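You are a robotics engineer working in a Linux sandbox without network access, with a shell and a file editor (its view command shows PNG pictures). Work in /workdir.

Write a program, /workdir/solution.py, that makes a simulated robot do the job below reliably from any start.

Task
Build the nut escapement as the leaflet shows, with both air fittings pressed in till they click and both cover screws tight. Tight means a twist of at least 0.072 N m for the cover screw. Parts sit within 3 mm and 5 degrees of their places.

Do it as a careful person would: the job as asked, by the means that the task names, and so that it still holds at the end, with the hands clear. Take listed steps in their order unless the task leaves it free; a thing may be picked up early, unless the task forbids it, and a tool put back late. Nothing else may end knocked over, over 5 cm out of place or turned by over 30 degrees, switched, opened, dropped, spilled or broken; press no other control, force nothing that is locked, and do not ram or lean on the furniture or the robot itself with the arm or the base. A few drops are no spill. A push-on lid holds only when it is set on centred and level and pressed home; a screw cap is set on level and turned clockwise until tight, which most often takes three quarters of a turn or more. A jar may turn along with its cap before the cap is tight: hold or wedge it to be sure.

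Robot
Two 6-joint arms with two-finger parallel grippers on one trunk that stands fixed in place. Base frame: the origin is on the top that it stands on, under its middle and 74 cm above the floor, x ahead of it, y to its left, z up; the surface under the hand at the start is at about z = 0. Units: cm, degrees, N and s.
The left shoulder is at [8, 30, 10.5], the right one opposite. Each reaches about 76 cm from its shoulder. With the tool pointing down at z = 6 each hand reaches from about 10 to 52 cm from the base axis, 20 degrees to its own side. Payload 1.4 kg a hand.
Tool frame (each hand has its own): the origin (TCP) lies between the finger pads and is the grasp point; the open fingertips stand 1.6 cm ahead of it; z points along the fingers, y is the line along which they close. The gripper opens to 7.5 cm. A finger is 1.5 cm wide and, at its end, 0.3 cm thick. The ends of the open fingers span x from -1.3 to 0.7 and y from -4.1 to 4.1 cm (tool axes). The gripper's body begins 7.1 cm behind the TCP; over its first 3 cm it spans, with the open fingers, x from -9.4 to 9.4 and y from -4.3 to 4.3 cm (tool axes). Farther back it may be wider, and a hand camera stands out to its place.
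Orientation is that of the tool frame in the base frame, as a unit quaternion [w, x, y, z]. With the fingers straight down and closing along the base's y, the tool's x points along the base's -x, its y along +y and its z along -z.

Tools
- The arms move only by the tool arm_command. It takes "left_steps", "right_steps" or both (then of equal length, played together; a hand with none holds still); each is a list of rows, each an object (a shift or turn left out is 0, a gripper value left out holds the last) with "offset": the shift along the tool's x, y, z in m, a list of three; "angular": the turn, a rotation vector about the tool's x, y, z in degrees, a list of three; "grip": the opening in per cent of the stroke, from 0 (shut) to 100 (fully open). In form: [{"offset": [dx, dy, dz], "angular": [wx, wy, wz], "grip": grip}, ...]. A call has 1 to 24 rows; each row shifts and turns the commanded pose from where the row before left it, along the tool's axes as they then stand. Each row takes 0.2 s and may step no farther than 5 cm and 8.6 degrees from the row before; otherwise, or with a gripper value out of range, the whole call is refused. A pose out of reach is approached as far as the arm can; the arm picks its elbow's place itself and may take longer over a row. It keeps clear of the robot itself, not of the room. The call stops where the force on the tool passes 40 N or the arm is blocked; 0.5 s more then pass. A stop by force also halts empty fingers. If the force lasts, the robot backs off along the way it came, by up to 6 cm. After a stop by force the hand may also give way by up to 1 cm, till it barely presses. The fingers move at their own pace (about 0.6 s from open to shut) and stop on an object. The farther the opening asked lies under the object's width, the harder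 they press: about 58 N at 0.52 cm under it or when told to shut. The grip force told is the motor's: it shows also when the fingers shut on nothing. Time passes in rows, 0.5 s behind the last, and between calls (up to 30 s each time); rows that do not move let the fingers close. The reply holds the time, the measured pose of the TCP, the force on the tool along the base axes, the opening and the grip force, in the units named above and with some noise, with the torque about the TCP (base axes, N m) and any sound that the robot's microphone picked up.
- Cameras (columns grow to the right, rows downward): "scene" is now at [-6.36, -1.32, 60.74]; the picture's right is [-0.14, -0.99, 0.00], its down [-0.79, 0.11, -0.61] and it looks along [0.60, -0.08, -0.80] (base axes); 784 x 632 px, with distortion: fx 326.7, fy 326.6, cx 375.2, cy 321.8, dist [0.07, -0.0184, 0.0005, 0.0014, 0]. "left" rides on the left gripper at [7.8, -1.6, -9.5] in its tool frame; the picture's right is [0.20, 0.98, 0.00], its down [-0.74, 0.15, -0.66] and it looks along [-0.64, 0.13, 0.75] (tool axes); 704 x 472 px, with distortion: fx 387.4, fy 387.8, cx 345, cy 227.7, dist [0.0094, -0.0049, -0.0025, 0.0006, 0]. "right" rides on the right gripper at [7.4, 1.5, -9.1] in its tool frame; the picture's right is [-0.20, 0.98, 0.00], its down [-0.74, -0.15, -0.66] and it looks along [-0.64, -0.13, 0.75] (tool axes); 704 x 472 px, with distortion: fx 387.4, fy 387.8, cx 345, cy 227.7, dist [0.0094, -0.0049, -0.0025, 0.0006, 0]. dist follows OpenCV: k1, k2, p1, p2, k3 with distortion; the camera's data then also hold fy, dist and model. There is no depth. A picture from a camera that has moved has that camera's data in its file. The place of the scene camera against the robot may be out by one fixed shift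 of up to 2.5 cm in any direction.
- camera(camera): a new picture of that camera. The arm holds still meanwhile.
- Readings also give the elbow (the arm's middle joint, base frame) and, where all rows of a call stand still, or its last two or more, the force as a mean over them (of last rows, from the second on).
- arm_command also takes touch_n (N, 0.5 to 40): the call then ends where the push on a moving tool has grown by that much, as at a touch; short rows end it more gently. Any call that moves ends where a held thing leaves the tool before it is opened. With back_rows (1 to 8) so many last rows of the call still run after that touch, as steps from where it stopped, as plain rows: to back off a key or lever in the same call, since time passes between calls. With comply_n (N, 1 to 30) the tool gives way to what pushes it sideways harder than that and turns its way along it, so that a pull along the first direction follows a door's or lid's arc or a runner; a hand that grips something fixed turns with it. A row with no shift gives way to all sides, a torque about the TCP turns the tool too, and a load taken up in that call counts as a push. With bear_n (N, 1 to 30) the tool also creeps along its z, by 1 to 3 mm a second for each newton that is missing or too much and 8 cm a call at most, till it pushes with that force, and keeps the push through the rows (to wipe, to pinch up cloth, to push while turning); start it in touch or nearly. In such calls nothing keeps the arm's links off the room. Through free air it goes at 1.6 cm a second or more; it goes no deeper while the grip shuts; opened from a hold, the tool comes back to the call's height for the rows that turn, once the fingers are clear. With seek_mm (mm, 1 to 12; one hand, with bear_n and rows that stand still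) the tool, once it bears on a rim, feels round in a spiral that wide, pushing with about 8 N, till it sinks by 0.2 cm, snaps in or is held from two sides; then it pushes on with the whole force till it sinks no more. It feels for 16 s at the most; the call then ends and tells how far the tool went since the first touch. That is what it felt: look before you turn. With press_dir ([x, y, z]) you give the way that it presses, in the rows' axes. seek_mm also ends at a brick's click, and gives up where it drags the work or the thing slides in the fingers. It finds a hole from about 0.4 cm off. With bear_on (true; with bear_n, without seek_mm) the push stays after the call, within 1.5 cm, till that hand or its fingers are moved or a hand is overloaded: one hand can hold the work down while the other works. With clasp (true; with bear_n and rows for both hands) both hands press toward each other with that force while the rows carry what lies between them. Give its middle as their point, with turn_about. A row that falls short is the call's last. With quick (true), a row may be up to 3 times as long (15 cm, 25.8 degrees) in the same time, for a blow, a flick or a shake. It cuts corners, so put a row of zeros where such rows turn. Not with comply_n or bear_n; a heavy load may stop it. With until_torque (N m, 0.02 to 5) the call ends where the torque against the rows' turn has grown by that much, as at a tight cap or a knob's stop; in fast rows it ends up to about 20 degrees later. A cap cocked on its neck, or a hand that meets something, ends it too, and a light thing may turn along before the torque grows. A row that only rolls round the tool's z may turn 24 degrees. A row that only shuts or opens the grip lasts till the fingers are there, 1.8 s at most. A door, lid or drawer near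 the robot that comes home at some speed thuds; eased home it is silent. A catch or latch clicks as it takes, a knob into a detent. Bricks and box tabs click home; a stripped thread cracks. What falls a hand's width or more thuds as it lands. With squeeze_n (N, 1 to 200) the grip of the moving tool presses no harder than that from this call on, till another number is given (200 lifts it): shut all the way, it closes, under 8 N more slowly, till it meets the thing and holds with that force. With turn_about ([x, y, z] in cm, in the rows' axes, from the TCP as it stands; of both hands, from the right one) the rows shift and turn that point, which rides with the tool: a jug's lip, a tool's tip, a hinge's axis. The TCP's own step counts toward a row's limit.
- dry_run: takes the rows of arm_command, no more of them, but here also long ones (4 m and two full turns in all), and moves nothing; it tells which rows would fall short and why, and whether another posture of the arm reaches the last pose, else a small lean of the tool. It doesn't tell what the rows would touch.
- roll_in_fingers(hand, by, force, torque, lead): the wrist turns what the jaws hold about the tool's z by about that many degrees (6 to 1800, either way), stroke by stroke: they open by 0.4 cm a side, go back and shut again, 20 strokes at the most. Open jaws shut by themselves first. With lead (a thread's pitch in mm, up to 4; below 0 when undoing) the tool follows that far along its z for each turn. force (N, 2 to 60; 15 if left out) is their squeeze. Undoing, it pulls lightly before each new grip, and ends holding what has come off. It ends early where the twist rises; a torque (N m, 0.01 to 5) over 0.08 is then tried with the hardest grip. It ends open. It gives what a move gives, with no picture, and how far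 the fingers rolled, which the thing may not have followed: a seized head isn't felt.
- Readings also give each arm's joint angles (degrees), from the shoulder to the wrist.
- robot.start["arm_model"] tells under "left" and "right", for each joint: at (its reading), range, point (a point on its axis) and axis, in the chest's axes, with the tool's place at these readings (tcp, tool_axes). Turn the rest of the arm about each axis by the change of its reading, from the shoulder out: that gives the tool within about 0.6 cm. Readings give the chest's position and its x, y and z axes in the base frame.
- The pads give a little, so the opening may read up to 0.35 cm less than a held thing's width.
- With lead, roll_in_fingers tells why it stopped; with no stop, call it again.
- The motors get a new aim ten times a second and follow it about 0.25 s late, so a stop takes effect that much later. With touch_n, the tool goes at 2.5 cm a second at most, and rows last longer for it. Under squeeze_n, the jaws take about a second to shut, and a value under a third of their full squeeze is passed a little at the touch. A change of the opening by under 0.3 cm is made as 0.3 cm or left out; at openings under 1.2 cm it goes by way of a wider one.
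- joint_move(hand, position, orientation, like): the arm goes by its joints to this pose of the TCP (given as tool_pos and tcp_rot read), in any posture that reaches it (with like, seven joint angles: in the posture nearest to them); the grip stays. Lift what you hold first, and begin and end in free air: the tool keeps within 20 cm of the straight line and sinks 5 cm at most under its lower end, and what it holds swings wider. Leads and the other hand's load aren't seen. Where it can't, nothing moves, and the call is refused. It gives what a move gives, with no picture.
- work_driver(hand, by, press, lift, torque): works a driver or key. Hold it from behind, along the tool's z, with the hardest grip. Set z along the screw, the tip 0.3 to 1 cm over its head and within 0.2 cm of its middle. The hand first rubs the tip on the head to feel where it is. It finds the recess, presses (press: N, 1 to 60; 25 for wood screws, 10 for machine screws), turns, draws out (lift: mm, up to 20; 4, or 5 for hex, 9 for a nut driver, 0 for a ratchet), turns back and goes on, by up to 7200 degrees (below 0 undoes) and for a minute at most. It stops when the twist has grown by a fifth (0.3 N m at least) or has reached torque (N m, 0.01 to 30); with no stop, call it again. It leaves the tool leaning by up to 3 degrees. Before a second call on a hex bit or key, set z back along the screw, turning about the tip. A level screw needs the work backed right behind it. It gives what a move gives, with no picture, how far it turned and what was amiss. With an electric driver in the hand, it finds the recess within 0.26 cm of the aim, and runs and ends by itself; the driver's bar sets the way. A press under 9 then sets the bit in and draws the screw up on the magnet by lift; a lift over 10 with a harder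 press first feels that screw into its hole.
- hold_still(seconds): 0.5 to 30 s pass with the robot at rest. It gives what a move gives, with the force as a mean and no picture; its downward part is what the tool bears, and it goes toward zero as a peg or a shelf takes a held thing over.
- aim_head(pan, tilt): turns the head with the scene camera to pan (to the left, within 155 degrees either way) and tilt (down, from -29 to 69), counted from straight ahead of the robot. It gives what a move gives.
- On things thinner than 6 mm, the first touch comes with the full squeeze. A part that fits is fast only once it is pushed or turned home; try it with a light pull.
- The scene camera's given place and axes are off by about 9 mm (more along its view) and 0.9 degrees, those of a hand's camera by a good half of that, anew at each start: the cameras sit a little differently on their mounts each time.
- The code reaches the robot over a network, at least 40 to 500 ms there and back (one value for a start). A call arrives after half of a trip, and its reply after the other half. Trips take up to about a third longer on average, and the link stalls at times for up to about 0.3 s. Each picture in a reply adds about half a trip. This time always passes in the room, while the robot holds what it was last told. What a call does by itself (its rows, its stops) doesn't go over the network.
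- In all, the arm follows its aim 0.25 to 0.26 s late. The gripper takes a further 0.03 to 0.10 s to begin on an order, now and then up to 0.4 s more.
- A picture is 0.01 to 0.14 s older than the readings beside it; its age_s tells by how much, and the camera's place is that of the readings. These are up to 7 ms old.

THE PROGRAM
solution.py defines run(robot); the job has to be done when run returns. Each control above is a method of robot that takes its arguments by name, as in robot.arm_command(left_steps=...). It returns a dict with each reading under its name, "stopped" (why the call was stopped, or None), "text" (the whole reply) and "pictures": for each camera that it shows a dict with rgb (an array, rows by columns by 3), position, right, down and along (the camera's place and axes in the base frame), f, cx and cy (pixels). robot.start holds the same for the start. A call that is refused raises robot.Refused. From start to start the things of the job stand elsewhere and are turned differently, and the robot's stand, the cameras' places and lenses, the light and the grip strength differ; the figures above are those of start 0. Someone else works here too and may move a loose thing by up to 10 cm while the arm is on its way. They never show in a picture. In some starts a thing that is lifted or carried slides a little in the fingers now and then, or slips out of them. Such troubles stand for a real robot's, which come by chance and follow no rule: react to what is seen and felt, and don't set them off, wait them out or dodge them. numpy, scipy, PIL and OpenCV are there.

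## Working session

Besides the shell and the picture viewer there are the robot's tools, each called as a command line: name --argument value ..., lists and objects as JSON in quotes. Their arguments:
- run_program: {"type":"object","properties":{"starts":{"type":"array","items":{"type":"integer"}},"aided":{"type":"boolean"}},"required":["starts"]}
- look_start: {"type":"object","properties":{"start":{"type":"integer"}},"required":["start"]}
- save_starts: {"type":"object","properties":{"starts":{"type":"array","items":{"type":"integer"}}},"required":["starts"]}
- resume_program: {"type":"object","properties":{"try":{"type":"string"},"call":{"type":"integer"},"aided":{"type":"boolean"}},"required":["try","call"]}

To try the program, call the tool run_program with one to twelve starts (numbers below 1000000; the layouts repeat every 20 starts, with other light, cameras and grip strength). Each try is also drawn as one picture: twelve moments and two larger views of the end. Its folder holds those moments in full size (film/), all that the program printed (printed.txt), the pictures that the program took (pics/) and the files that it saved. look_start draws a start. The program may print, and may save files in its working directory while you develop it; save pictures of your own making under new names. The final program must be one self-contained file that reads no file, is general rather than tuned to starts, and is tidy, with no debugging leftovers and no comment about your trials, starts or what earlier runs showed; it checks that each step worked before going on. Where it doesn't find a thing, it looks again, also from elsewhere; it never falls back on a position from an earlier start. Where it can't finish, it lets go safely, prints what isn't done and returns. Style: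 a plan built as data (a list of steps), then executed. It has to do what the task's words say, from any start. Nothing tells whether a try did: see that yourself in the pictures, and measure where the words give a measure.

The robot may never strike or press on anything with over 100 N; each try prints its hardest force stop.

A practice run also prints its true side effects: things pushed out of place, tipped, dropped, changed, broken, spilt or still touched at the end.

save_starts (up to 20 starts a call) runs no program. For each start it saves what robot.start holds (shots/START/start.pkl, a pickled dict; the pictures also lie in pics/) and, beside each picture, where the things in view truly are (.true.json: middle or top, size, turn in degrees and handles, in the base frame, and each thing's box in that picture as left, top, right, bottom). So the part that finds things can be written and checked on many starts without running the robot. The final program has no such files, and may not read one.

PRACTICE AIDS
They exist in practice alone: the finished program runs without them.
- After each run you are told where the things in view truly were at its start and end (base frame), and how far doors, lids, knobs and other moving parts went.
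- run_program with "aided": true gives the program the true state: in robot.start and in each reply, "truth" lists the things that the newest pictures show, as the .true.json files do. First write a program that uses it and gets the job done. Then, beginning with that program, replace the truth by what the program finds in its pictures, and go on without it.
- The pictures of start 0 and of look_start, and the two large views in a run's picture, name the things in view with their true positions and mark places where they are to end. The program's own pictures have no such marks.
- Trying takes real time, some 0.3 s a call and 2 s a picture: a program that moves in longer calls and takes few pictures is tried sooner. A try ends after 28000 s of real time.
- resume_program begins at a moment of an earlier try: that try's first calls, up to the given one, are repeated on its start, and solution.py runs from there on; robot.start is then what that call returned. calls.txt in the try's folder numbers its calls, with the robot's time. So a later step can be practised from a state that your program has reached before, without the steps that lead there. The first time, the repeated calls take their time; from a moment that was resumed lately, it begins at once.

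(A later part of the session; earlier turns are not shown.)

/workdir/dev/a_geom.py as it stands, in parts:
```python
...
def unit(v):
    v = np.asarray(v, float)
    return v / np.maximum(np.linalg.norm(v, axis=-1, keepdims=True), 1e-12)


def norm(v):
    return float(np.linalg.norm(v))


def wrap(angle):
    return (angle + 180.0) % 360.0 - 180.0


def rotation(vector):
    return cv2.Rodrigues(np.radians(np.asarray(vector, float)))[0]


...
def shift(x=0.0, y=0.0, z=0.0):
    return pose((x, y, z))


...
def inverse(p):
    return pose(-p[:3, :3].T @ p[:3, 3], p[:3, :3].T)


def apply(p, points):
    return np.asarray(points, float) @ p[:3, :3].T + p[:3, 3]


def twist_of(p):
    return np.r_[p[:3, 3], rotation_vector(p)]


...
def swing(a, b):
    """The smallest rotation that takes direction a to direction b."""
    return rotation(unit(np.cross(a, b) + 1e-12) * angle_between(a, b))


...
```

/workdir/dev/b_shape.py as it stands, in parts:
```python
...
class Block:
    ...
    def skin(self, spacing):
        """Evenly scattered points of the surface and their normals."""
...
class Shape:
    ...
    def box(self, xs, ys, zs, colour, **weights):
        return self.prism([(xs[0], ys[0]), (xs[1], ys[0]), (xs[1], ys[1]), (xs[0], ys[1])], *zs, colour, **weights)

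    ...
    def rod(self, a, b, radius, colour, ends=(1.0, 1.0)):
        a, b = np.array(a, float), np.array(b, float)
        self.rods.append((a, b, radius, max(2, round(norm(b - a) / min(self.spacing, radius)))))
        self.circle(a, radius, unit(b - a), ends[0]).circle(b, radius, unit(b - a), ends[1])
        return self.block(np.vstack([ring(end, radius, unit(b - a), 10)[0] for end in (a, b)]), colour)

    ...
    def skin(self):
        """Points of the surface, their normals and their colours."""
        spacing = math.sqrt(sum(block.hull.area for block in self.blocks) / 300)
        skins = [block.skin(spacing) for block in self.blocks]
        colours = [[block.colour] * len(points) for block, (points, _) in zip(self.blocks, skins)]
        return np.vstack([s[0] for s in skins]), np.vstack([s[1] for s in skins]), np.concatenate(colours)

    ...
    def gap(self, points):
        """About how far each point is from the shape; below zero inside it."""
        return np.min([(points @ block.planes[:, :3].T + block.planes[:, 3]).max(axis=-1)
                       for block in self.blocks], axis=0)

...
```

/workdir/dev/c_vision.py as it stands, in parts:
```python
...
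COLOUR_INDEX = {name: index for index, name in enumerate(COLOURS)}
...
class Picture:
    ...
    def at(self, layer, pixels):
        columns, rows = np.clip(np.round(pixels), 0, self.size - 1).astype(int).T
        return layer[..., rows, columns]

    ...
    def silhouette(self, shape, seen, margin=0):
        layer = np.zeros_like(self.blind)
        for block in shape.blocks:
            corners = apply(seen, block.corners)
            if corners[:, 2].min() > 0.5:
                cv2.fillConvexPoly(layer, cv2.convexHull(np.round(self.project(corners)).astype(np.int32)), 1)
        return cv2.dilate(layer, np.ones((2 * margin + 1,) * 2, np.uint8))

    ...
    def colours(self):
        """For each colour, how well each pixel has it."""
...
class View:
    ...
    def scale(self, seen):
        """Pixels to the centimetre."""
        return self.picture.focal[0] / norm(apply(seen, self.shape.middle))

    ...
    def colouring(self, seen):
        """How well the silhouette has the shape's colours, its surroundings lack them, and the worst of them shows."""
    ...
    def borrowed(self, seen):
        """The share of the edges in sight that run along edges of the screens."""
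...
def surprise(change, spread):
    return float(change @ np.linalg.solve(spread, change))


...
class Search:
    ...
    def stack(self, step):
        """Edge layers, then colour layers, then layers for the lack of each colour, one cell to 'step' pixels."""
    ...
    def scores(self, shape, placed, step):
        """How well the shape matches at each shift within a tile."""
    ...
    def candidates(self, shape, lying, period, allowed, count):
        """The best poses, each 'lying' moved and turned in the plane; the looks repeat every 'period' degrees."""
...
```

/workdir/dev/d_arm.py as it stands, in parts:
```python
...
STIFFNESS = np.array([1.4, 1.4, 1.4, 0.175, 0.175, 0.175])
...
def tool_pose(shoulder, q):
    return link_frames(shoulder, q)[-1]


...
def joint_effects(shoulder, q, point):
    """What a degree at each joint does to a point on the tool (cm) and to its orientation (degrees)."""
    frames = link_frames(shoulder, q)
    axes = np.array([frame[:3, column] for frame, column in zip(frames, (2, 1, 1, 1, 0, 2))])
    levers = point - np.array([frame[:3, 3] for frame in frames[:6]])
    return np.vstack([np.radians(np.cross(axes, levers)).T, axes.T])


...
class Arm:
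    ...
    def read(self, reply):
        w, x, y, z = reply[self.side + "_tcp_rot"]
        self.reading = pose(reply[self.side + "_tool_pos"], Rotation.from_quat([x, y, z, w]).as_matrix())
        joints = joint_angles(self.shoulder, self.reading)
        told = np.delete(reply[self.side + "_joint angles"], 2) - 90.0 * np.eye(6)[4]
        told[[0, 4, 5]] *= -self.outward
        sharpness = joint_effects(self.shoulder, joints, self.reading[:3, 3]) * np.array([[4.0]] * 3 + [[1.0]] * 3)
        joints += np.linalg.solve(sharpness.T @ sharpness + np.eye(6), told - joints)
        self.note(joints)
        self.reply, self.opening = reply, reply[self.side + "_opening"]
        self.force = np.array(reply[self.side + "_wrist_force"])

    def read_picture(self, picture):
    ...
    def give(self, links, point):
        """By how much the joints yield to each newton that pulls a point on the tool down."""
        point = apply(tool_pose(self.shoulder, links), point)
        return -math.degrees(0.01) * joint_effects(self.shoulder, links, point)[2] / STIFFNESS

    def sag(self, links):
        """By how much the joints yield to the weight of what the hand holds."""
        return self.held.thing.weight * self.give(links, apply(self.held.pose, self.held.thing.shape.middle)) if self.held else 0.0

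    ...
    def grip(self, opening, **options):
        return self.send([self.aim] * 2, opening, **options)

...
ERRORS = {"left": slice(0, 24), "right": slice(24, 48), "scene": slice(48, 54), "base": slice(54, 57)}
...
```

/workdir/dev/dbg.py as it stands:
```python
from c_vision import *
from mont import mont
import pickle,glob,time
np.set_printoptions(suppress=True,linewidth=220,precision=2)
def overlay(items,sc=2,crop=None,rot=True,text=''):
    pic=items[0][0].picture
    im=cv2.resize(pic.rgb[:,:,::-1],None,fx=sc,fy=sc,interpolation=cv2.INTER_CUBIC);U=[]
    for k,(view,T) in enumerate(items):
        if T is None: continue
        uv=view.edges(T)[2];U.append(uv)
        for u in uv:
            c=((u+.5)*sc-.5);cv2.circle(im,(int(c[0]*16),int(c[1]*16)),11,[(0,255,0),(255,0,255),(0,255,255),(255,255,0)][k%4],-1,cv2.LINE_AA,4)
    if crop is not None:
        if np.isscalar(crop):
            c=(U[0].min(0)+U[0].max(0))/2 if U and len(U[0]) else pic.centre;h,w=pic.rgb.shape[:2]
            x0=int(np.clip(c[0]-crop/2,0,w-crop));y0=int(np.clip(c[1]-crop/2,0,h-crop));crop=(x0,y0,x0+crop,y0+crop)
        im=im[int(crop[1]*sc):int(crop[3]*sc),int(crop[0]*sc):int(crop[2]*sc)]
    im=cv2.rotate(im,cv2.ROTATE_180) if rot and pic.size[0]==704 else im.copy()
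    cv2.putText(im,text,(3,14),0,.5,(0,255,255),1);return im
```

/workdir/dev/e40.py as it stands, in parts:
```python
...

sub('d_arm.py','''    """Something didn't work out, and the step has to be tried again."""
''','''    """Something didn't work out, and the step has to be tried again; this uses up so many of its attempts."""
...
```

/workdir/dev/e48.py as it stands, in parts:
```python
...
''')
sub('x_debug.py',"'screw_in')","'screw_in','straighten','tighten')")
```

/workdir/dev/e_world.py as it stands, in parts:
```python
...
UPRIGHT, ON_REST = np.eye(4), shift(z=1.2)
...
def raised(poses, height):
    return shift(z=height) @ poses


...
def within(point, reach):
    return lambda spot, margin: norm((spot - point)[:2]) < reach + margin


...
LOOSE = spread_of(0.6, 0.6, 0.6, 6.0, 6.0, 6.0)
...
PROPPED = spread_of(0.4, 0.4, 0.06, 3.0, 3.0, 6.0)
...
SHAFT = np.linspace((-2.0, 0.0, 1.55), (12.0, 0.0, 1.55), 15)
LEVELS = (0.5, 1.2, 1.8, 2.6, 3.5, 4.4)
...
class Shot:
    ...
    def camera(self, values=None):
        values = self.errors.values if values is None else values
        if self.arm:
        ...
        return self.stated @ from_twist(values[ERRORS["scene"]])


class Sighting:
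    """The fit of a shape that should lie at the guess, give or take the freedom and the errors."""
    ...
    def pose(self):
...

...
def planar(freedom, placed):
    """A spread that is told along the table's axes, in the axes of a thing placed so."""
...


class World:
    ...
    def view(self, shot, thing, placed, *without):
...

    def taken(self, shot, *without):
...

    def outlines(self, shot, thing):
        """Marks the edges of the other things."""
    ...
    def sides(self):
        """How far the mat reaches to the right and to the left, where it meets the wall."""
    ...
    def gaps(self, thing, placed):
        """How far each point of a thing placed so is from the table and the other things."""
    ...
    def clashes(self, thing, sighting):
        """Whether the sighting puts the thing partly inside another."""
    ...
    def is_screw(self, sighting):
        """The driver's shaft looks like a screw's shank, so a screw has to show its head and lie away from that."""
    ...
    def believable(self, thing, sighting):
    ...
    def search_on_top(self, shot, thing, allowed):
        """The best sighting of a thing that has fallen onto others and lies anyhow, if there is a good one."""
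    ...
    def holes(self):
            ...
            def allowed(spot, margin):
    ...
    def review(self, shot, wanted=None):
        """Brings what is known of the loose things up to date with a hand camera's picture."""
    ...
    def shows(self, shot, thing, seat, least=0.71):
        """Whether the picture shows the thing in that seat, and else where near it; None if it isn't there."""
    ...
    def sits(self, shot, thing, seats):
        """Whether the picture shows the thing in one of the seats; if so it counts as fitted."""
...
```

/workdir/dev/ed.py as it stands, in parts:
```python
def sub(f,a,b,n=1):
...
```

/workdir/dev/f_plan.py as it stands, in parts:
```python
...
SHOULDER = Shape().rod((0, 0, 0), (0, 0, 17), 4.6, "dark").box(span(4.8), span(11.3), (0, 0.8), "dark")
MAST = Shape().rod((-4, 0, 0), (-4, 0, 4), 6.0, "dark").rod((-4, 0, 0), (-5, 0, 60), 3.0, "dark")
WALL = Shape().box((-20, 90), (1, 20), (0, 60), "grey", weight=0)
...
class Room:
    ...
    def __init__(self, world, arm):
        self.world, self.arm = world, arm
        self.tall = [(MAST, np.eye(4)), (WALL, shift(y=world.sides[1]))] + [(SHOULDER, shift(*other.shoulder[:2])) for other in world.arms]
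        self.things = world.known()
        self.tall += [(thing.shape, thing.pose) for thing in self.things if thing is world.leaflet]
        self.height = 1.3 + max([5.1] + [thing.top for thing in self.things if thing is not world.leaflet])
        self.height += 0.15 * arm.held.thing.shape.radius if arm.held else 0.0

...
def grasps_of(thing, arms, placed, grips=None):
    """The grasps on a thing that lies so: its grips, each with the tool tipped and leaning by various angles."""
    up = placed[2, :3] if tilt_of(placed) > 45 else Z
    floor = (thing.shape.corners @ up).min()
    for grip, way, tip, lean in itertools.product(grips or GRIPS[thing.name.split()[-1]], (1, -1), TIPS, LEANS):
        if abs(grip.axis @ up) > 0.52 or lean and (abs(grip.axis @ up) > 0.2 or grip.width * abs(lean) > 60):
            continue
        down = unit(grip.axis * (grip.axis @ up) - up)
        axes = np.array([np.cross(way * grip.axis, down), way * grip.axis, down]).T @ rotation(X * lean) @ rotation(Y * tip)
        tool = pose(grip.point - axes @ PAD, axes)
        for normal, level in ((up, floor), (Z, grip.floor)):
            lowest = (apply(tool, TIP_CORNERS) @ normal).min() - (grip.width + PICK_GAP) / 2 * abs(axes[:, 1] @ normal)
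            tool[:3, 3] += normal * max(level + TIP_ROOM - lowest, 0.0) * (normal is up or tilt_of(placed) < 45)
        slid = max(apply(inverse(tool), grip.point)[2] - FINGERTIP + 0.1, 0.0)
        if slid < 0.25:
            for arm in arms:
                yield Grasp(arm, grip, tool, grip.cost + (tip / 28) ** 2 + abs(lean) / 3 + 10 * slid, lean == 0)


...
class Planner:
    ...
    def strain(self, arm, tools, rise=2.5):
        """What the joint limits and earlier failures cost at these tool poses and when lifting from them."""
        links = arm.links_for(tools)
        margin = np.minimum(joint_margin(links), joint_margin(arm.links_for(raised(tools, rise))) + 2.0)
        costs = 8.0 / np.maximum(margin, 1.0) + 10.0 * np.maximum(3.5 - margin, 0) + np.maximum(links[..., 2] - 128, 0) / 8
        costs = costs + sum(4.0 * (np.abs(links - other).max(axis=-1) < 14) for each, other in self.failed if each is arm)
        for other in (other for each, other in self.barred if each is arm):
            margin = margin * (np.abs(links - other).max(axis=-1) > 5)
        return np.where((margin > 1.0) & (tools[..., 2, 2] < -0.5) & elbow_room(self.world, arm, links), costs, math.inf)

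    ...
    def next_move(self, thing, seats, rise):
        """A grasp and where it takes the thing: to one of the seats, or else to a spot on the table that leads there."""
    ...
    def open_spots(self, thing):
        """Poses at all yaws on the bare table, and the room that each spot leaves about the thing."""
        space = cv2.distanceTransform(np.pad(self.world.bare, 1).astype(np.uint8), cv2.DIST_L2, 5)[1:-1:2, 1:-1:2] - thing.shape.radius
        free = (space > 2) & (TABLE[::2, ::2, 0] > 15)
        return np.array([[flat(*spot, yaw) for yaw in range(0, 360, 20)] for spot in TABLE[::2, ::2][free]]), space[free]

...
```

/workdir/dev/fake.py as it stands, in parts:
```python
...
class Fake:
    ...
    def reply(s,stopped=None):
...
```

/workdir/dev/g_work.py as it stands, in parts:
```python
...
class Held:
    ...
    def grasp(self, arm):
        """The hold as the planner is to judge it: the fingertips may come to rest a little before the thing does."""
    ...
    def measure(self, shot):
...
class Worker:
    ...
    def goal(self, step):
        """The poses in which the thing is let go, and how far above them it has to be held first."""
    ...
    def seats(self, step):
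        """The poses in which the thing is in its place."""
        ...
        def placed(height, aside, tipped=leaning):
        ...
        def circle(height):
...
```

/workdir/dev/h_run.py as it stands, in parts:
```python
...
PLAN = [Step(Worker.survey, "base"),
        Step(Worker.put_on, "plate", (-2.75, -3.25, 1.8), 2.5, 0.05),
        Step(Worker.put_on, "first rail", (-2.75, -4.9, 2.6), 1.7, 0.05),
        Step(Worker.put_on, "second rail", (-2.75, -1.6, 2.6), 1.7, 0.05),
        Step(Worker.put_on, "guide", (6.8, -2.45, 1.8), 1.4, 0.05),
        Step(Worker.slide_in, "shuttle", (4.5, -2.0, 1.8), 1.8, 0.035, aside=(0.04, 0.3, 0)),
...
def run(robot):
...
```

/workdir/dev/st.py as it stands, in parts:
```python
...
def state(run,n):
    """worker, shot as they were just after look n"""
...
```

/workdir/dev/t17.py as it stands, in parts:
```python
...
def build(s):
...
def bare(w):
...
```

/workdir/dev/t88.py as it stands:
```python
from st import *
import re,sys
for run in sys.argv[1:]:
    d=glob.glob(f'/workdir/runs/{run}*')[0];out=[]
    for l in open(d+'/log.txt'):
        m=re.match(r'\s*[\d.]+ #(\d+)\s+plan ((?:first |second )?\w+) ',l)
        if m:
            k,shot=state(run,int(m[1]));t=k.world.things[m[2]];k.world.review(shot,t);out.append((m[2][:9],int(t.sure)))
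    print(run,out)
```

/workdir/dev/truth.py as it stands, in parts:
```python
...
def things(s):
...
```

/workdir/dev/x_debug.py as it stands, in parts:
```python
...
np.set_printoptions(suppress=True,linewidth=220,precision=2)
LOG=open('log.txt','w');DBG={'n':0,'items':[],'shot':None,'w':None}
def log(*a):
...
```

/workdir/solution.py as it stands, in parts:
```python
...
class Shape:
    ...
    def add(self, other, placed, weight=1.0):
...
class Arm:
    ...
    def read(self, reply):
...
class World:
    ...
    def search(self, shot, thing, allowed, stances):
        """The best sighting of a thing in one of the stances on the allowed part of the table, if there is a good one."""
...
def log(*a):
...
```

```bash
cd /workdir/dev; cat b.sh build.py; cat > tidy.sh <<'E'
cd /workdir/dev && python3 build.py a_geom b_shape c_vision d_arm e_world f_plan g_work h_run && sed -i '/^ *log("stroke"/d' /workdir/solution.py
E
sh tidy.sh; python3 - <<'E'
import ast,re,collections
s=open('/workdir/solution.py').read();t=ast.parse(s)
words=collections.Counter(re.findall(r'[A-Za-z_]\w*',s))
names=set()
for n in ast.walk(t):
    if isinstance(n,(ast.FunctionDef,ast.ClassDef)): names.add(n.name)
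    if isinstance(n,ast.Name) and isinstance(n.ctx,ast.Store): names.add(n.id)
    if isinstance(n,ast.Attribute) and isinstance(n.ctx,ast.Store): names.add(n.attr)
print('once',[n for n in names if words[n]==1])
loads={n.attr for n in ast.walk(t) if isinstance(n,ast.Attribute) and isinstance(n.ctx,ast.Load)}
print('attr never read',{n.attr for n in ast.walk(t) if isinstance(n,ast.Attribute) and isinstance(n.ctx,ast.Store)}-loads)
for f in ast.walk(t):
    if isinstance(f,ast.FunctionDef):
        L={n.id for n in ast.walk(f) if isinstance(n,ast.Name) and isinstance(n.ctx,ast.Load)}
        S={n.id for n in ast.walk(f) if isinstance(n,ast.Name) and isinstance(n.ctx,ast.Store)}|{a.arg for a in f.args.args}
        if S-L-{'_','self'}: print('unused in',f.name,S-L-{'_','self'})
lines=s.split('\n');print(len(lines),'lines; >120:',sum(len(l)>120 for l in lines),'>140:',sum(len(l)>140 for l in lines),'max',max(map(len,lines)))
print([l for l in lines if re.search(r'\b(log|DBG|truth|open|pickle|print)\b[\(\[.]',l)])
print([l.strip() for l in lines if '#' in l and not l.strip().startswith('# --')])
E
head -24 /workdir/solution.py; python3 -m pyflakes /workdir/solution.py 2>&1 | head -5
```

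```text
cd /workdir/dev; python3 build.py a_geom b_shape c_vision d_arm e_world f_plan g_work h_run x_debug "$@"; cd /workdir/tmp; python3 -c "
import sys;sys.path.insert(0,'..');import solution"
import sys,re
mods=sys.argv[1:];out=[]
for m in mods:
    t=open(f'/workdir/dev/{m}.py').read()
    t=re.sub(r'^from [a-z]_\w+ import \*\n+','',t,flags=re.M)
    out.append(t.strip('\n'))
open('/workdir/solution.py','w').write('\n\n\n'.join(out)+'\n')
once []
attr never read {'force'}
unused in survey {'step'}
2570 lines; >120: 84 >140: 6 max 147
['    red, green, blue = np.log(cv2.GaussianBlur(rgb.astype(np.float32), (0, 0), 0.7) + 6).transpose(2, 0, 1)', '    for blur in np.geomspace(max(blur, 1.0), 0.7, 3 + int(2.2 * math.log(max(blur, 1.0)))):', '                options.append((abs(angle_between(sight, -Z) - slant) / 30 + abs(spin) / 70 + 3 * abs(math.log(farther)), len(options), tool))', '            print(f"The hands aren\'t clear: {setback}.")', '            print(f"Setback: {setback}.")', '    print("Not done: " + ", ".join(step.thing for step in left) + "." if left else "The escapement is built.")']
['# Poses: 4 x 4 matrices, lengths in cm, angles in degrees', '# Shapes: the edges that a camera sees, and convex blocks that hide and collide', "# Pictures, and fitting a shape's edges to them", "# Each colour's range of warmth, greenness and brightness, as logarithms counted from the mat's.", '# Searching a picture for a shape that lies in a known way, anywhere and turned anyhow', '# The arms: joint angles are azimuth, shoulder, elbow, pitch, side and roll', "# What the readings and the cameras' data get wrong, learnt from the pictures", '# The things of the job', '# Keeping track of where the things are', '# Room for the hand: ways through the air, viewpoints and grasps',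 '# Looking, picking up and putting down', '# The plan']
import functools
import itertools
import math

import cv2
import numpy as np
from scipy.ndimage import maximum_filter
from scipy.spatial import ConvexHull
from scipy.spatial.transform import Rotation


# ---------------------------------------------------------------------------
# Poses: 4 x 4 matrices, lengths in cm, angles in degrees
# ---------------------------------------------------------------------------

X, Y, Z = np.eye(3)


def unit(v):
    v = np.asarray(v, float)
    return v / np.maximum(np.linalg.norm(v, axis=-1, keepdims=True), 1e-12)


def norm(v):
python3.13: No module named pyflakes
```

```bash
cd /workdir/dev; cp -r /workdir/dev /workdir/tmp/dev_bak7; python3 - <<'E'
from ed import *
sub('d_arm.py','        self.force = np.array(reply[self.side + "_wrist_force"])\n','')
s=open('x_debug.py').read();open('x_debug.py','w').write(s.replace("LOG=open(","Arm.force=property(lambda a:np.array(a.reply[a.side+'_wrist_force']))\nLOG=open(",1))
E
cat > wrap.py <<'E'
import ast,re,sys,io,tokenize
W=120
def breaks(src):
    out={};stack=[];prev=None
    for t in tokenize.generate_tokens(io.StringIO(src).readline):
        if t.type in(tokenize.NL,tokenize.COMMENT): continue
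        if stack and prev and prev.end[0]==t.start[0] and not stack[-1][2]:
            rank={'for':0,'if':1,'else':1.5,'or':1,'and':1.2,'+':2.5,'-':2.7,'@':3.5,'*':3.5,'&':2.5}.get(t.string) if t.start[1]>prev.end[1] and t.type in(tokenize.NAME,tokenize.OP) else None
            if prev.string==',': rank=0.8
            if rank is not None: out.setdefault(t.start[0],[]).append((t.start[1],stack[-1][1]+1,len(stack),rank))
        if t.type==tokenize.FSTRING_START: stack.append((0,0,True))
        elif t.type==tokenize.FSTRING_END: stack.pop()
        elif t.type==tokenize.OP and t.string in'([{': stack.append((*t.start,bool(stack and stack[-1][2])))
        elif t.type==tokenize.OP and t.string in')]}': stack.pop()
        prev=t
    return out
for f in sys.argv[1:]:
    src=open(f).read();ref=ast.dump(ast.parse(src));L=src.split('\n');B=breaks(src)
    for i,l in enumerate(L):
        if len(l)>W and 'log("stroke"' not in l:
            o=[(4*d+r+max(0,c-60)*0+ind/25+abs(len(l[:c])-100)/60,c,ind) for c,ind,d,r in B.get(i+1,()) if len(l[:c].rstrip())<=W and ind+len(l[c:])<=W and c-ind>8]
            if o:
                _,c,ind=min(o);L[i]=l[:c].rstrip()+'\n'+' '*ind+l[c:]
            else: print(f,i+1,len(l),l.strip())
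    new='\n'.join(L);assert ast.dump(ast.parse(new))==ref;open(f,'w').write(new)
E
python3 wrap.py a_geom.py b_shape.py c_vision.py d_arm.py e_world.py f_plan.py g_work.py h_run.py
```

```text
c_vision.py 138 126 return rows[keep, :3], rows[keep, 6], pixels[keep], unit(run[keep])[:, ::-1] * (-1, 1), keep.sum() / max(len(keep), 1)
e_world.py 61 122 """The pose, set exactly into the stance that it has; a round thing that lies anyhow is rolled like its stance."""
e_world.py 239 143 shown = shot.picture.shows(pixels) & (shot.picture.at(shot.blind, pixels) == 0) & (points[:, 2] > 0.3 * np.linalg.norm(points, axis=1))
e_world.py 271 142 return apart and head.support > 0.66 and head.count > 15 and sighting.near and sighting.match.in_sight > 0.7 and sighting.score > 0.78
e_world.py 297 122 """The best sighting of a thing in one of the stances on the allowed part of the table, if there is a good one."""
e_world.py 330 122 """Searches for a thing as it usually lies and, if it is wanted, in rarer and rarer ways till it shows clearly."""
e_world.py 346 142 eye, way = sighting.shot.camera()[:3, 3], 9.0 if thing.pose is None else norm(thing.middle - apply(sighting.pose, thing.shape.middle))
e_world.py 451 122 found = sighting.match.support > 0.55 if aimed_at else sighting.match.support > 0.75 and sighting.match.count > 80
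e_world.py 474 121 return False, shot.camera() @ loose.seen if loose.support > 0.7 and view.colouring(loose.seen)[0] > 0.5 else None
f_plan.py 231 121 """A grasp and where it takes the thing: to one of the seats, or else to a spot on the table that leads there."""
f_plan.py 287 124 """The arm and the tool's yaws for the longest clockwise stroke about a screw whose head is to end at that point."""
g_work.py 179 124 """Searches for the thing in one picture after another: where it was, all over the table, and in its blank spots."""
g_work.py 216 126 """Takes a hand over the best grasp in which the robot doesn't meet itself. Returns that and any spot on the table."""
g_work.py 403 122 """A picture hardly tells how far off a thin thing is, but the height at which it rests on its hole's rim does."""
```

```bash
cd /workdir/dev; python3 - <<'E'
from ed import *
sub('c_vision.py',"        return rows[keep, :3], rows[keep, 6], pixels[keep], unit(run[keep])[:, ::-1] * (-1, 1), keep.sum() / max(len(keep), 1)",
"        normals = unit(run[keep])[:, ::-1] * (-1, 1)\n        return rows[keep, :3], rows[keep, 6], pixels[keep], normals, keep.sum() / max(len(keep), 1)")
f='e_world.py'
sub(f,"The pose, set exactly into the stance that it has; a round thing that lies anyhow is rolled like its stance.","The pose, set exactly into its stance; a round thing that lies anyhow is rolled like its stance.")
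sub(f,"        shown = shot.picture.shows(pixels) & (shot.picture.at(shot.blind, pixels) == 0) & (points[:, 2] > 0.3 * np.linalg.norm(points, axis=1))",
"        ahead = points[:, 2] > 0.3 * np.linalg.norm(points, axis=1)\n        shown = ahead & shot.picture.shows(pixels) & (shot.picture.at(shot.blind, pixels) == 0)")
sub(f,"        return apart and head.support > 0.66 and head.count > 15 and sighting.near and sighting.match.in_sight > 0.7 and sighting.score > 0.78",
"        plain = sighting.near and sighting.match.in_sight > 0.7 and sighting.score > 0.78\n        return apart and plain and head.support > 0.66 and head.count > 15")
sub(f,"The best sighting of a thing in one of the stances on the allowed part of the table, if there is a good one.","The best sighting of a thing in one of the stances on the allowed part of the table, if any is good.")
sub(f,"Searches for a thing as it usually lies and, if it is wanted, in rarer and rarer ways till it shows clearly.","Searches for a thing as it usually lies and, if it is wanted, in rarer ways till it shows clearly.")
sub(f,"        eye, way = sighting.shot.camera()[:3, 3], 9.0 if thing.pose is None else norm(thing.middle - apply(sighting.pose, thing.shape.middle))",
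"        eye = sighting.shot.camera()[:3, 3]\n        way = 9.0 if thing.pose is None else norm(thing.middle - apply(sighting.pose, thing.shape.middle))")
sub(f,"        found = sighting.match.support > 0.55 if aimed_at else sighting.match.support > 0.75 and sighting.match.count > 80",
"        match = sighting.match\n        found = match.support > 0.55 if aimed_at else match.support > 0.75 and match.count > 80")
sub(f,"        return False, shot.camera() @ loose.seen if loose.support > 0.7 and view.colouring(loose.seen)[0] > 0.5 else None",
"        nearby = loose.support > 0.7 and view.colouring(loose.seen)[0] > 0.5\n        return False, shot.camera() @ loose.seen if nearby else None")
f='f_plan.py'
sub(f,"A grasp and where it takes the thing: to one of the seats, or else to a spot on the table that leads there.","A grasp and where it takes the thing: to one of the seats, or to a spot on the table that leads there.")
sub(f,"The arm and the tool's yaws for the longest clockwise stroke about a screw whose head is to end at that point.","The arm and the tool's yaws for the longest clockwise stroke about a screw's head at that point.")
f='g_work.py'
sub(f,"Searches for the thing in one picture after another: where it was, all over the table, and in its blank spots.","Searches for the thing picture by picture: where it was, all over the table, and in the blank spots.")
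sub(f,"Takes a hand over the best grasp in which the robot doesn't meet itself. Returns that and any spot on the table.","Takes a hand over the best grasp that is clear of the robot. Returns that and any spot on the table.")
sub(f,"A picture hardly tells how far off a thin thing is, but the height at which it rests on its hole's rim does.","A picture hardly tells how far off a thin thing is, but the height at which it rests on the rim does.")
E
python3 wrap.py a_geom.py b_shape.py c_vision.py d_arm.py e_world.py f_plan.py g_work.py h_run.py; python3 t88.py 035_start101 2>&1 | cut -c1-400;  python3 fake.py 0.01 5 2>&1 | tail -4; sh tidy.sh; awk 'length>120' ../solution.py | wc -l; grep -c "DBG\|truth" ../solution.py; cd /workdir/tmp; python3 -c "
import sys;sys.path.insert(0,'..');import solution;print(len(solution.PLAN))"; cp ../solution.py tidy1.py; diff dev_bak7/f_plan.py ../dev/f_plan.py | grep '^>' | head -24
```

```text
035_start101 [('plate', 1), ('first rai', 1), ('second ra', 1), ('guide', 1), ('shuttle', 1), ('cylinder', 1), ('first fit', 1), ('first fit', 1), ('second fi', 1), ('second fi', 1), ('cover', 1), ('first scr', 1), ('second sc', 1), ('sensor', 1)]
Setback: the shuttle slipped out of the fingers.
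The escapement is built.
5 t 1099 calls 558 cpu 26
0
0
13
>         self.tall = [(MAST, np.eye(4)),
>                      (WALL, shift(y=world.sides[1]))] + [(SHOULDER, shift(*other.shoulder[:2])) for other in world.arms]
>         for shape, placed in self.tall + [(thing.shape, moved_to if thing is moved else thing.pose)
>                                           for thing in self.things]:
>         for lean, spin, farther in itertools.product((-20, -10, 0, 10, 20, 30), (0, 35, -35, 70, -70),
>                                                      (0.8, 1, 1.25, 1.6, 2)):
>                 options.append((abs(angle_between(sight, -Z) - slant) / 30 + abs(spin) / 70
>                                 + 3 * abs(math.log(farther)), len(options), tool))
>          "shuttle": [Grip((0, 0.36, 2.5), X, 2.4), Grip((0, 0.36, 2.75), X, 2.4, 1.0),
>                      Grip((0, -2.75, 2.5), X, 2.4, 3.0),
>         axes = np.array([np.cross(way * grip.axis, down), way * grip.axis,
>                          down]).T @ rotation(X * lean) @ rotation(Y * tip)
>         costs = 8.0 / np.maximum(margin, 1.0) + 10.0 * np.maximum(3.5 - margin,
>                                                                   0) + np.maximum(links[..., 2] - 128, 0) / 8
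>         costs = costs + sum(4.0 * (np.abs(links - other).max(axis=-1) < 14)
>                             for each, other in self.failed if each is arm)
>         return np.where((margin > 1.0) & (tools[..., 2, 2] < -0.5) & elbow_room(self.world, arm, links),
>                         costs, math.inf)
>         """A grasp and where it takes the thing: to one of the seats, or to a spot on the table that leads there."""
>         space = cv2.distanceTransform(np.pad(self.world.bare, 1).astype(np.uint8), cv2.DIST_L2,
>                                       5)[1:-1:2, 1:-1:2] - thing.shape.radius
>         return np.array([[flat(*spot, yaw) for yaw in range(0, 360, 20)]
>                          for spot in TABLE[::2, ::2][free]]), space[free]
>                 cost += 3 * norm(levers / STIFFNESS) + sum(4 * (axis @ placed[:3, :3] @ grasp.grip.axis) ** 2
```

```bash
cd /workdir/tmp; for f in a_geom b_shape c_vision d_arm e_world g_work h_run; do diff dev_bak7/$f.py ../dev/$f.py | grep '^>' | grep -v '"""' | cut -c3- | sed -E 's/^ +/ /' ; done; diff dev_bak7/f_plan.py ../dev/f_plan.py | grep '^>' | tail -n +25 | cut -c3- | sed -E 's/^ +/ /'
```

```text
 for xs, ys, top in ((span(side), (-3.3, -2.2), high), (span(side), (-0.39, 1.1), high),
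 ((0.7, side), (-3.3, 1.1), high),
 (span(side), (-3.3, 1.1), floor), (span(side), span(3.3), floor),
 (span(side), (1.0, 3.3), tail)):
 for name, alike in (("brass", glare), ("amber", glare), ("grey", glare), ("chrome", glare),
 ("amber", 0.75 * layers["dim amber"]),
 return np.array([contrast / (contrast + 0.07 ** 2)
 * np.maximum(np.cos(angle - 2 * np.pi * k / DIRECTIONS), 0) ** 2
 normals = unit(run[keep])[:, ::-1] * (-1, 1)
 return rows[keep, :3], rows[keep, 6], pixels[keep], normals, keep.sum() / max(len(keep), 1)
 shared |= ((np.abs((offsets * normals[:, None]).sum(axis=2)) < reach)
 & (np.abs(normals @ their_normals.T) > 0.97)
 matches.append(fit(views, expected @ from_twist(twist * (index > 0)), expected, spread,
 min(blur / 2, 3 + index % 3 * 3)))
 cells = np.full((DIRECTIONS + 2 * len(COLOURS), *np.add(free[::step, ::step].shape, 2 * width)),
 0.25, np.float32)
 pixels = self.picture.project(apply(seen, np.vstack([edges[:, :3], inner, outer,
 edges[:, :3] + 0.05 * edges[:, 3:6]])))
 own = self.picture.colours[[COLOUR_INDEX[colour]
 for colour in set(shape.skin[2])]].max(axis=0) * (1 - self.taken)
 if not allowed(spot, 0.13 * distance) or (coloured > 0.5).sum() < min(0.25 * (shape.radius * scale) ** 2,
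 250):
 turns = np.arange(0, period,
 period / math.ceil(period / min(20, 3.2 * math.degrees(step / scale / shape.radius))))
 peaks = (scores == maximum_filter(scores, (3, 7, 7),
 mode=("wrap", "nearest", "nearest"))) & (scores > 0.8 * scores.max())
 norm(spot - other) > 0.3 + 0.15 * shape.radius or abs(wrap((yaw - turned) * 360 / period))
 * period / 360 > 25
 lasting, passing, mount, hand = (self.errors.values
 if errors is None else errors)[ERRORS[self.side]].reshape(4, 6)
 return self.held.thing.weight * self.give(links, apply(self.held.pose,
 self.held.thing.shape.middle)) if self.held else 0.0
 count = max(1, math.ceil(norm(whole[:3]) / (ROW_SHIFT + 0.4)),
 math.ceil(norm(whole[3:]) / (ROW_TURN + 0.5)))
 self.lag = np.clip(self.lag, np.c_[np.full(6, -2.0), 0.4 * FRICTION_LAG],
 np.c_[np.full(6, 2.0), 2.0 * FRICTION_LAG])
 return max((self.pose @ turn(Z, angle) for angle in range(0, 360, self.period)),
 key=lambda rolled: rolled[2, 1])
 Thing("plate", strip_shape(4.8, 0.77, span(1.65), "brass"), 180, (ON_REST, UPRIGHT),
 leaning[:1], weight=3.9),
 shape = Shape().box((x - 4.5, x + 4.5), (y - 11, y + 11), (0, 0.5),
 "dark").rod((x, y, 0), (x, y, z + 5), 6.0, "dark")
 self.blind = np.max([self.picture.blind] + [self.picture.silhouette(*screen, 2) for screen in self.screens],
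 axis=0)
 cv2.circle(layer, np.round(pixel).astype(int).tolist(), 1 + round(0.12 * view.scale(back @ other.pose)),
 1, -1)
 ahead = points[:, 2] > 0.3 * np.linalg.norm(points, axis=1)
 shown = ahead & shot.picture.shows(pixels) & (shot.picture.at(shot.blind, pixels) == 0)
 others = [other for other in self.known(thing)
 if norm(other.middle - points[0]) < other.shape.radius + 2 * thing.shape.radius]
 return np.min([points[:, 2] + 0.3] + [other.shape.gap(apply(inverse(other.pose), points)) for other in others],
 axis=0)
 apart = driver.pose is None or np.linalg.norm(np.cross(apply(driver.pose, SHAFT) - eye, ray),
 axis=1).min() > 1.3
 plain = sighting.near and sighting.match.in_sight > 0.7 and sighting.score > 0.78
 return apart and plain and head.support > 0.66 and head.count > 15
 return (sighting.good and fresh and (thing not in self.screws or self.is_screw(sighting))
 and not self.clashes(thing, sighting)
 and sighting.view.borrowed(sighting.match.seen) < (0.6 if sighting.inner * sighting.outer > 0.8
 else 0.45))
 best = Sighting(shot, view, guess, LOOSE if stance is None else planar(LEVEL, guess),
 start=guess, stance=stance)
 stance = min((*thing.stances, *thing.stable),
 key=lambda each: abs(apply(each, thing.shape.middle)[2] - height)
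 if level.merit > best.merit - 0.03 and surprise(level.change,
 level.prior) < 30 and not self.clashes(thing, level):
 search, rough = Search(shot.picture, shot.camera(), self.taken(shot, thing, *unlike),
 shot.blind, self.outlines(shot, thing)), []
 rolled = [lying(thing.shape, turn(X, angle))
 for angle in span(38)[:thing.period // 180] if thing.shape.radius > 5.8]
 for level, stance in [*itertools.product(LEVELS, thing.stable), *itertools.product((0.0, 1.8), rolled),
 *on_tip]:
 props = [within(other.middle, other.shape.radius + thing.shape.radius / 2)
 for other in self.known(thing, self.leaflet)
 for guess in search.candidates(thing.shape, raised(stance, level), thing.period
 if stance is UPRIGHT else 360, propped, 2 + 3 * small):
 rough.append(Sighting(shot, self.view(shot, thing, guess), guess, planar(PROPPED, guess)
 if small else LOOSE, start=guess))
 return max((each for each in rough if each.near and (each.clear or each.match.support > 0.77)
 and self.believable(thing, each)
 and self.gaps(thing, each.pose).min() < (0.6 if small else 1.0)),
 key=lambda each: each.merit, default=None)
 searches = [(0.02, self.search, thing.stances), (0.06, self.search, thing.odd_stances),
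 (0.04, self.search_on_top)]
 eye = sighting.shot.camera()[:3, 3]
 way = 9.0 if thing.pose is None else norm(thing.middle - apply(sighting.pose, thing.shape.middle))
 for hole in sorted(self.holes(), key=lambda each: 0
 if screw.spot is None else norm(each[:3, 3] - screw.spot)):
 claimed = any(norm((other.pose - hole)[:3, 3]) < 1.0
 for other in self.known(screw) if other in self.screws)
 self.seek(shot, thing, within(thing.middle, 3.0), wanted,
 sighting if sighting and self.believable(thing, sighting) else None)
 match = sighting.match
 found = match.support > 0.55 if aimed_at else match.support > 0.75 and match.count > 80
 if snug.support > max(loose.support - 0.1,
 least) and norm(twist_of(inverse(back @ seat) @ snug.seen)[:3]) < 0.22:
 nearby = loose.support > 0.7 and view.colouring(loose.seen)[0] > 0.5
 return False, shot.camera() @ loose.seen if nearby else None
 matches = [best_fit([view], back @ raised(seat, height), carried(STUCK, shift(z=height - 2.4)), 8)
 for height in LEDGES]
 seat = seats[0] if thing.pose is None else max(seats, key=lambda each: np.trace(each[:3, :3].T
 @ thing.pose[:3, :3]))
 return (each.support - 0.006
 * surprise(twist_of(inverse(expected) @ each.seen), spread)) * (each.count / firm.count) ** 0.1
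 slid = max([fit([view], back @ shift(*PAD) @ slide @ from_pads, expected, spread, 2.5)
 for slide in self.SLIDES]
 gone = [self.thing.period < 60 and each.support < 0.8 and view.colouring(each.seen)[0] < 0.68
 for each in (firm, match)]
 squared = shift(point[0], 0,
 point[2]) @ pose(matrix=swing(axis, np.sign(axis[1]) * Y)) @ shift(*-point) @ before
 cost, index = self.planner.seat_cost(Room(self.world, arm), held.thing, held.grasp(arm),
 seats_let_go, self.goal(step)[1])
 tolerance = np.array([step.slack, step.slack, 0.12, 0.8, 0.8,
 math.degrees(step.slack / held.thing.shape.radius) + 0.1])
 meeting = arm.links_for(placed(0.01 * step.lean - 0.05, aside - 0.015 * step.lean * along)
 @ inverse(held.pose))
 sinking = -np.eye(6)[1] / joint_effects(arm.shoulder, meeting,
 apply(tool_pose(arm.shoulder, meeting), point))[2, 1]
ROCKING = np.array([(0, 0, 0, 1.2 * math.cos(angle), 1.2 * math.sin(angle), 0) for angle in np.arange(12) * np.pi / 3]
 + [(0,) * 6])
 for axis in spent)
 """The arm and the tool's yaws for the longest clockwise stroke about a screw's head at that point."""
 usable = [(cost, grasp) for cost, grasp in starts if (release @ grasp.tool)[2, 2] < -0.6
 and clears_table(grasp, release)][:10]
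 first, second = tables = [np.array([cost + self.strain(grasp.arm, poses @ grasp.tool)
 for cost, grasp in options])
 chosen = [(options[table[:, index[0], index[1]].argmin()][1], poses[index])
 for (options, poses), table in zip(stages, tables)]
 crowding = sum(self.crowding(rooms[grasp.arm], thing, grasp, where, PICK_GAP)
 for grasp, where in chosen)
```

```bash
cd /workdir/dev; cp -r /workdir/dev /workdir/tmp/dev_bak8; cat > e50.py <<'E'
import re
def rew(f,start,end,new):
    """replaces the whole lines from the one holding 'start' to the one holding 'end'; new is indented like the first"""
    s=open(f).read();assert s.count(start)==1,(f,start,s.count(start));i=s.index(start);j=s.index(end,i);assert s[i:j].count('\n')<4,start
    i=s.rfind('\n',0,i)+1;j=s.index('\n',j);ind=re.match(' *',s[i:]).group()
    open(f,'w').write(s[:i]+'\n'.join(ind+l for l in new.split('\n'))+s[j:])
f='c_vision.py'
rew(f,'if not allowed(spot, 0.13 * distance) or','250):','least = min(0.25 * (shape.radius * scale) ** 2, 250)\nif not allowed(spot, 0.13 * distance) or (coloured > 0.5).sum() < least:')
rew(f,'turns = np.arange(0, period,','shape.radius))))','count = math.ceil(period / min(20, 3.2 * math.degrees(step / scale / shape.radius)))\nturns = np.arange(0, period, period / count)')
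rew(f,'peaks = (scores == maximum_filter','scores.max())','highest = maximum_filter(scores, (3, 7, 7), mode=("wrap", "nearest", "nearest"))\npeaks = (scores == highest) & (scores > 0.8 * scores.max())')
rew(f,'norm(spot - other) > 0.3 + 0.15','360 > 25','norm(spot - other) > 0.3 + 0.15 * shape.radius\nor abs(wrap((yaw - turned) * 360 / period)) * period / 360 > 25')
rew(f,'own = self.picture.colours[[COLOUR_INDEX','self.taken)','indices = [COLOUR_INDEX[colour] for colour in set(shape.skin[2])]\nown = self.picture.colours[indices].max(axis=0) * (1 - self.taken)')
f='d_arm.py'
rew(f,'lasting, passing, mount, hand = (self.errors.values','reshape(4, 6)','values = self.errors.values if errors is None else errors\nlasting, passing, mount, hand = values[ERRORS[self.side]].reshape(4, 6)')
rew(f,'return self.held.thing.weight * self.give','else 0.0','held = self.held\nreturn held.thing.weight * self.give(links, apply(held.pose, held.thing.shape.middle)) if held else 0.0')
f='e_world.py'
rew(f,'shape = Shape().box((x - 4.5','6.0, "dark")','shape = Shape().box((x - 4.5, x + 4.5), (y - 11, y + 11), (0, 0.5), "dark")\nshape.rod((x, y, 0), (x, y, z + 5), 6.0, "dark")')
rew(f,'self.blind = np.max([self.picture.blind]','axis=0)','screened = [self.picture.silhouette(*screen, 2) for screen in self.screens]\nself.blind = np.max([self.picture.blind] + screened, axis=0)')
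rew(f,'cv2.circle(layer, np.round(pixel)','1, -1)','radius = 1 + round(0.12 * view.scale(back @ other.pose))\ncv2.circle(layer, np.round(pixel).astype(int).tolist(), radius, 1, -1)')
rew(f,'return np.min([points[:, 2] + 0.3]','axis=0)','gaps = [other.shape.gap(apply(inverse(other.pose), points)) for other in others]\nreturn np.min([points[:, 2] + 0.3] + gaps, axis=0)')
rew(f,'apart = driver.pose is None or','> 1.3','apart = (driver.pose is None\n         or np.linalg.norm(np.cross(apply(driver.pose, SHAFT) - eye, ray), axis=1).min() > 1.3)')
rew(f,'return (sighting.good and fresh and','else 0.45))','shared = 0.6 if sighting.inner * sighting.outer > 0.8 else 0.45\nreturn (sighting.good and fresh and (thing not in self.screws or self.is_screw(sighting))\n        and not self.clashes(thing, sighting) and sighting.view.borrowed(sighting.match.seen) < shared)')
rew(f,'if level.merit > best.merit - 0.03','level):','likely = level.merit > best.merit - 0.03 and surprise(level.change, level.prior) < 30\nif likely and not self.clashes(thing, level):')
rew(f,'search, rough = Search(shot.picture','[]','taken, rough = self.taken(shot, thing, *unlike), []\nsearch = Search(shot.picture, shot.camera(), taken, shot.blind, self.outlines(shot, thing))')
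rew(f,'for level, stance in [*itertools.product(LEVELS','*on_tip]:','ways = [*itertools.product(LEVELS, thing.stable), *itertools.product((0.0, 1.8), rolled), *on_tip]\nfor level, stance in ways:')
rew(f,'for guess in search.candidates(thing.shape, raised(stance, level)','start=guess))','period = thing.period if stance is UPRIGHT else 360\nfor guess in search.candidates(thing.shape, raised(stance, level), period, propped, 2 + 3 * small):\n    freedom = planar(PROPPED, guess) if small else LOOSE\n    rough.append(Sighting(shot, self.view(shot, thing, guess), guess, freedom, start=guess))')
rew(f,'return max((each for each in rough if each.near','default=None)','good = [each for each in rough\n        if each.near and (each.clear or each.match.support > 0.77) and self.believable(thing, each)\n        and self.gaps(thing, each.pose).min() < (0.6 if small else 1.0)]\nreturn max(good, key=lambda each: each.merit, default=None)')
rew(f,'for hole in sorted(self.holes(), key','screw.spot)):','spot = screw.spot\nfor hole in sorted(self.holes(), key=lambda each: 0 if spot is None else norm(each[:3, 3] - spot)):')
rew(f,'if snug.support > max(loose.support','< 0.22:','offset = norm(twist_of(inverse(back @ seat) @ snug.seen)[:3])\nif snug.support > max(loose.support - 0.1, least) and offset < 0.22:')
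rew(f,'seat = seats[0] if thing.pose is None else max(','thing.pose[:3, :3]))','turned = seats[0] if thing.pose is None else thing.pose\nseat = max(seats, key=lambda each: np.trace(each[:3, :3].T @ turned[:3, :3]))')
f='f_plan.py'
rew(f,'self.tall = [(MAST','world.arms]','self.tall = [(MAST, np.eye(4)), (WALL, shift(y=world.sides[1]))]\nself.tall += [(SHOULDER, shift(*other.shoulder[:2])) for other in world.arms]')
rew(f,'axes = np.array([np.cross(way * grip.axis','Y * tip)','axes = np.array([np.cross(way * grip.axis, down), way * grip.axis, down]).T\naxes = axes @ rotation(X * lean) @ rotation(Y * tip)')
rew(f,'costs = 8.0 / np.maximum(margin','/ 8\n'[:-1],'PLACEHOLDER') if 0 else None
s=open(f).read();s,n=re.subn(r'costs = 8\.0 / np\.maximum\(margin, 1\.0\) \+ 10\.0 \* np\.maximum\(3\.5 - margin,\s+0\) \+ ','costs = 8.0 / np.maximum(margin, 1.0) + 10.0 * np.maximum(3.5 - margin, 0)\n        costs = costs + ',s);assert n==1;open(f,'w').write(s)
rew(f,'space = cv2.distanceTransform','thing.shape.radius','space = cv2.distanceTransform(np.pad(self.world.bare, 1).astype(np.uint8), cv2.DIST_L2, 5)\nspace = space[1:-1:2, 1:-1:2] - thing.shape.radius')
rew(f,'cost += 3 * norm(levers / STIFFNESS)','in spent)','repeated = sum(4 * (axis @ placed[:3, :3] @ grasp.grip.axis) ** 2 for axis in spent)\ncost += 3 * norm(levers / STIFFNESS) + repeated')
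f='g_work.py'
rew(f,'return (each.support - 0.006','** 0.1','oddness = surprise(twist_of(inverse(expected) @ each.seen), spread)\nreturn (each.support - 0.006 * oddness) * (each.count / firm.count) ** 0.1')
rew(f,'squared = shift(point[0], 0,','@ before','squaring = pose(matrix=swing(axis, np.sign(axis[1]) * Y))\nsquared = shift(point[0], 0, point[2]) @ squaring @ shift(*-point) @ before')
rew(f,'sinking = -np.eye(6)[1] / joint_effects','[2, 1]','effects = joint_effects(arm.shoulder, meeting, apply(tool_pose(arm.shoulder, meeting), point))\nsinking = -np.eye(6)[1] / effects[2, 1]')
E
python3 e50.py && python3 wrap.py c_vision.py d_arm.py e_world.py f_plan.py g_work.py; grep -n -B14 -A8 "count = math.ceil(period" c_vision.py; grep -n "def rod" -A12 b_shape.py | grep -E "def|return"; grep -n "def outlines" -A10 e_world.py | grep -c radius
```

```text
309-        lying = shift(-middle[0], -middle[1]) @ lying
310-        indices = [COLOUR_INDEX[colour] for colour in set(shape.skin[2])]
311-        own = self.picture.colours[indices].max(axis=0) * (1 - self.taken)
312-        own, found = cv2.blur(own, (3, 3)), []
313-        for u, v in itertools.product(*(range(TILE // 2, size + TILE // 2, TILE) for size in self.picture.size)):
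314-            spot = self.on_plane([(u, v)], middle[2])[0]
315-            distance = norm(spot - self.camera[:3, 3])
316-            scale = self.picture.focal[0] / apply(inverse(self.camera), spot)[2]
317-            half = TILE // 2 + int(0.3 * shape.radius * scale)
318-            coloured = own[max(v - half, 0):v + half, max(u - half, 0):u + half]
319-            least = min(0.25 * (shape.radius * scale) ** 2, 250)
320-            if not allowed(spot, 0.13 * distance) or (coloured > 0.5).sum() < least:
321-                continue
322-            step = max(size for size in (1, 2, 3, 4, 6, 8) if size <= max(1, (0.12 + 0.04 * shape.radius) * scale))
323:            count = math.ceil(period / min(20, 3.2 * math.degrees(step / scale / shape.radius)))
324-            turns = np.arange(0, period, period / count)
325-            scores = np.array([self.scores(shape, flat(*spot[:2], yaw=yaw) @ lying, step) for yaw in turns])
326-            highest = maximum_filter(scores, (3, 7, 7), mode=("wrap", "nearest", "nearest"))
327-            peaks = (scores == highest) & (scores > 0.8 * scores.max())
328-            for index, row, column in np.argwhere(peaks):
329-                pixel = np.array([u, v]) + (np.array([column, row]) - TILE // step // 2) * step
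330-                found.append((scores[index, row, column], self.on_plane([pixel], middle[2])[0], turns[index]))
331-        chosen = []
72:    def rod(self, a, b, radius, colour, ends=(1.0, 1.0)):
76-        return self.block(np.vstack([ring(end, radius, unit(b - a), 10)[0] for end in (a, b)]), colour)
78-    def holes(self, spots, radius, heights):
81-        return self
83-    def add(self, other, placed, weight=1.0):
2
```

```bash
cd /workdir/dev; cat > t90.py <<'E'
from st import *
import hashlib
h=[]
def note(*a): h.append(hashlib.md5(repr([np.round(np.asarray(x,float),6).tolist() if x is not None else None for x in a]).encode()).hexdigest()[:4])
for run,ns in (('035_start119',range(12,100,9)),('033_start91',range(12,70,6))):
    for n in ns:
        k,shot=state(run,n);w=k.world
        if shot.arm and shot.arm.held: shot.arm.held.measure(shot);note(shot.arm.held.pose,shot.arm.sag(shot.arm.joints))
        elif shot.arm:
            t=next(w.things[s.thing] for s in PLAN[1:] if not w.things[s.thing].fitted);step=next(s for s in PLAN if s.thing==t.name)
            t.lifted=True
            if t.spot is not None:
                r=w.search_on_top(shot,t,within(t.spot,5.));note(r and r.pose)
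            w.review(shot,t);note(*[x.pose for x in w.things.values()],w.bare.sum())
            if t.pose is not None:
                g=k.planner.next_move(t,*k.goal(step));note(g[0] and g[0].tool,g[1])
            note(w.sits(shot,t,k.seats(step)),t.pose)
print(len(h),hashlib.md5(''.join(h).encode()).hexdigest())
E
cp t90.py ../tmp/dev_bak7/; grep -n "sys.path" dbg.py t17.py | head; (python3 t90.py; python3 fake.py 0 7 | tail -1) > ../tmp/new.txt 2>&1 & (cd ../tmp/dev_bak7; python3 t90.py; python3 -c "
from st import *
import e_world;print(e_world.__file__)"; python3 fake.py 0 7 | tail -1) 2>&1 | tail -5; wait; tail -5 ../tmp/new.txt
```

```text
63 54efe635c04a1e5f0460f08d44cd6e2b
/workdir/tmp/dev_bak7/e_world.py
7 t 1053 calls 531 cpu 26
63 bca0fec90d2f9f16df65b853fa764f9b
7 t 1053 calls 531 cpu 27
```

```bash
cd /workdir/dev; sed -i 's/^print(len(h).*/print(" ".join(h))/' t90.py; cp t90.py ../tmp/dev_bak7/; python3 t90.py > ../tmp/new.txt 2>&1 & (cd ../tmp/dev_bak7; python3 t90.py > ../old.txt 2>&1); wait; cat ../tmp/old.txt ../tmp/new.txt; grep -n "random\|rng" [a-h]_*.py
```

```text
f8a2 42bd 612a e066 f984 0e8a 8f1d edab 77ac e066 8c3b 2f28 e364 e066 ee0d 64ad 90af ce3f e066 8c3b 0d84 cc11 8c3b eeae e066 108c 6142 19ea 0872 5f03 3dd6 0552 e066 ed75 5198 3ea4 e066 0fe1 cc6a 28c0 b90f 8b66 7c1d d5ec 4213 fe61 8c3b b65a ec75 e066 c0d2 6b71 7756 d948 e066 8c3b 66fd a959 e066 8c3b a1d8 ba37 e066
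f8a2 42bd 612a e066 f984 0e8a 8f1d edab 77ac e066 8c3b 2f28 e364 e066 ee0d 64ad 90af ce3f e066 8c3b 0d84 cc11 8c3b eeae e066 108c 6142 19ea 0872 5f03 3dd6 0552 e066 ed75 6feb 3ea4 e066 263e cc6a 28c0 b90f 8b66 7c1d d5ec 4213 fe61 8c3b b65a ec75 e066 c0d2 6b71 7756 d948 e066 8c3b 66fd a959 e066 8c3b 9e36 ba37 e066
c_vision.py:226:    scatter = np.random.default_rng(0).multivariate_normal(np.zeros(6), spread, tries)
```

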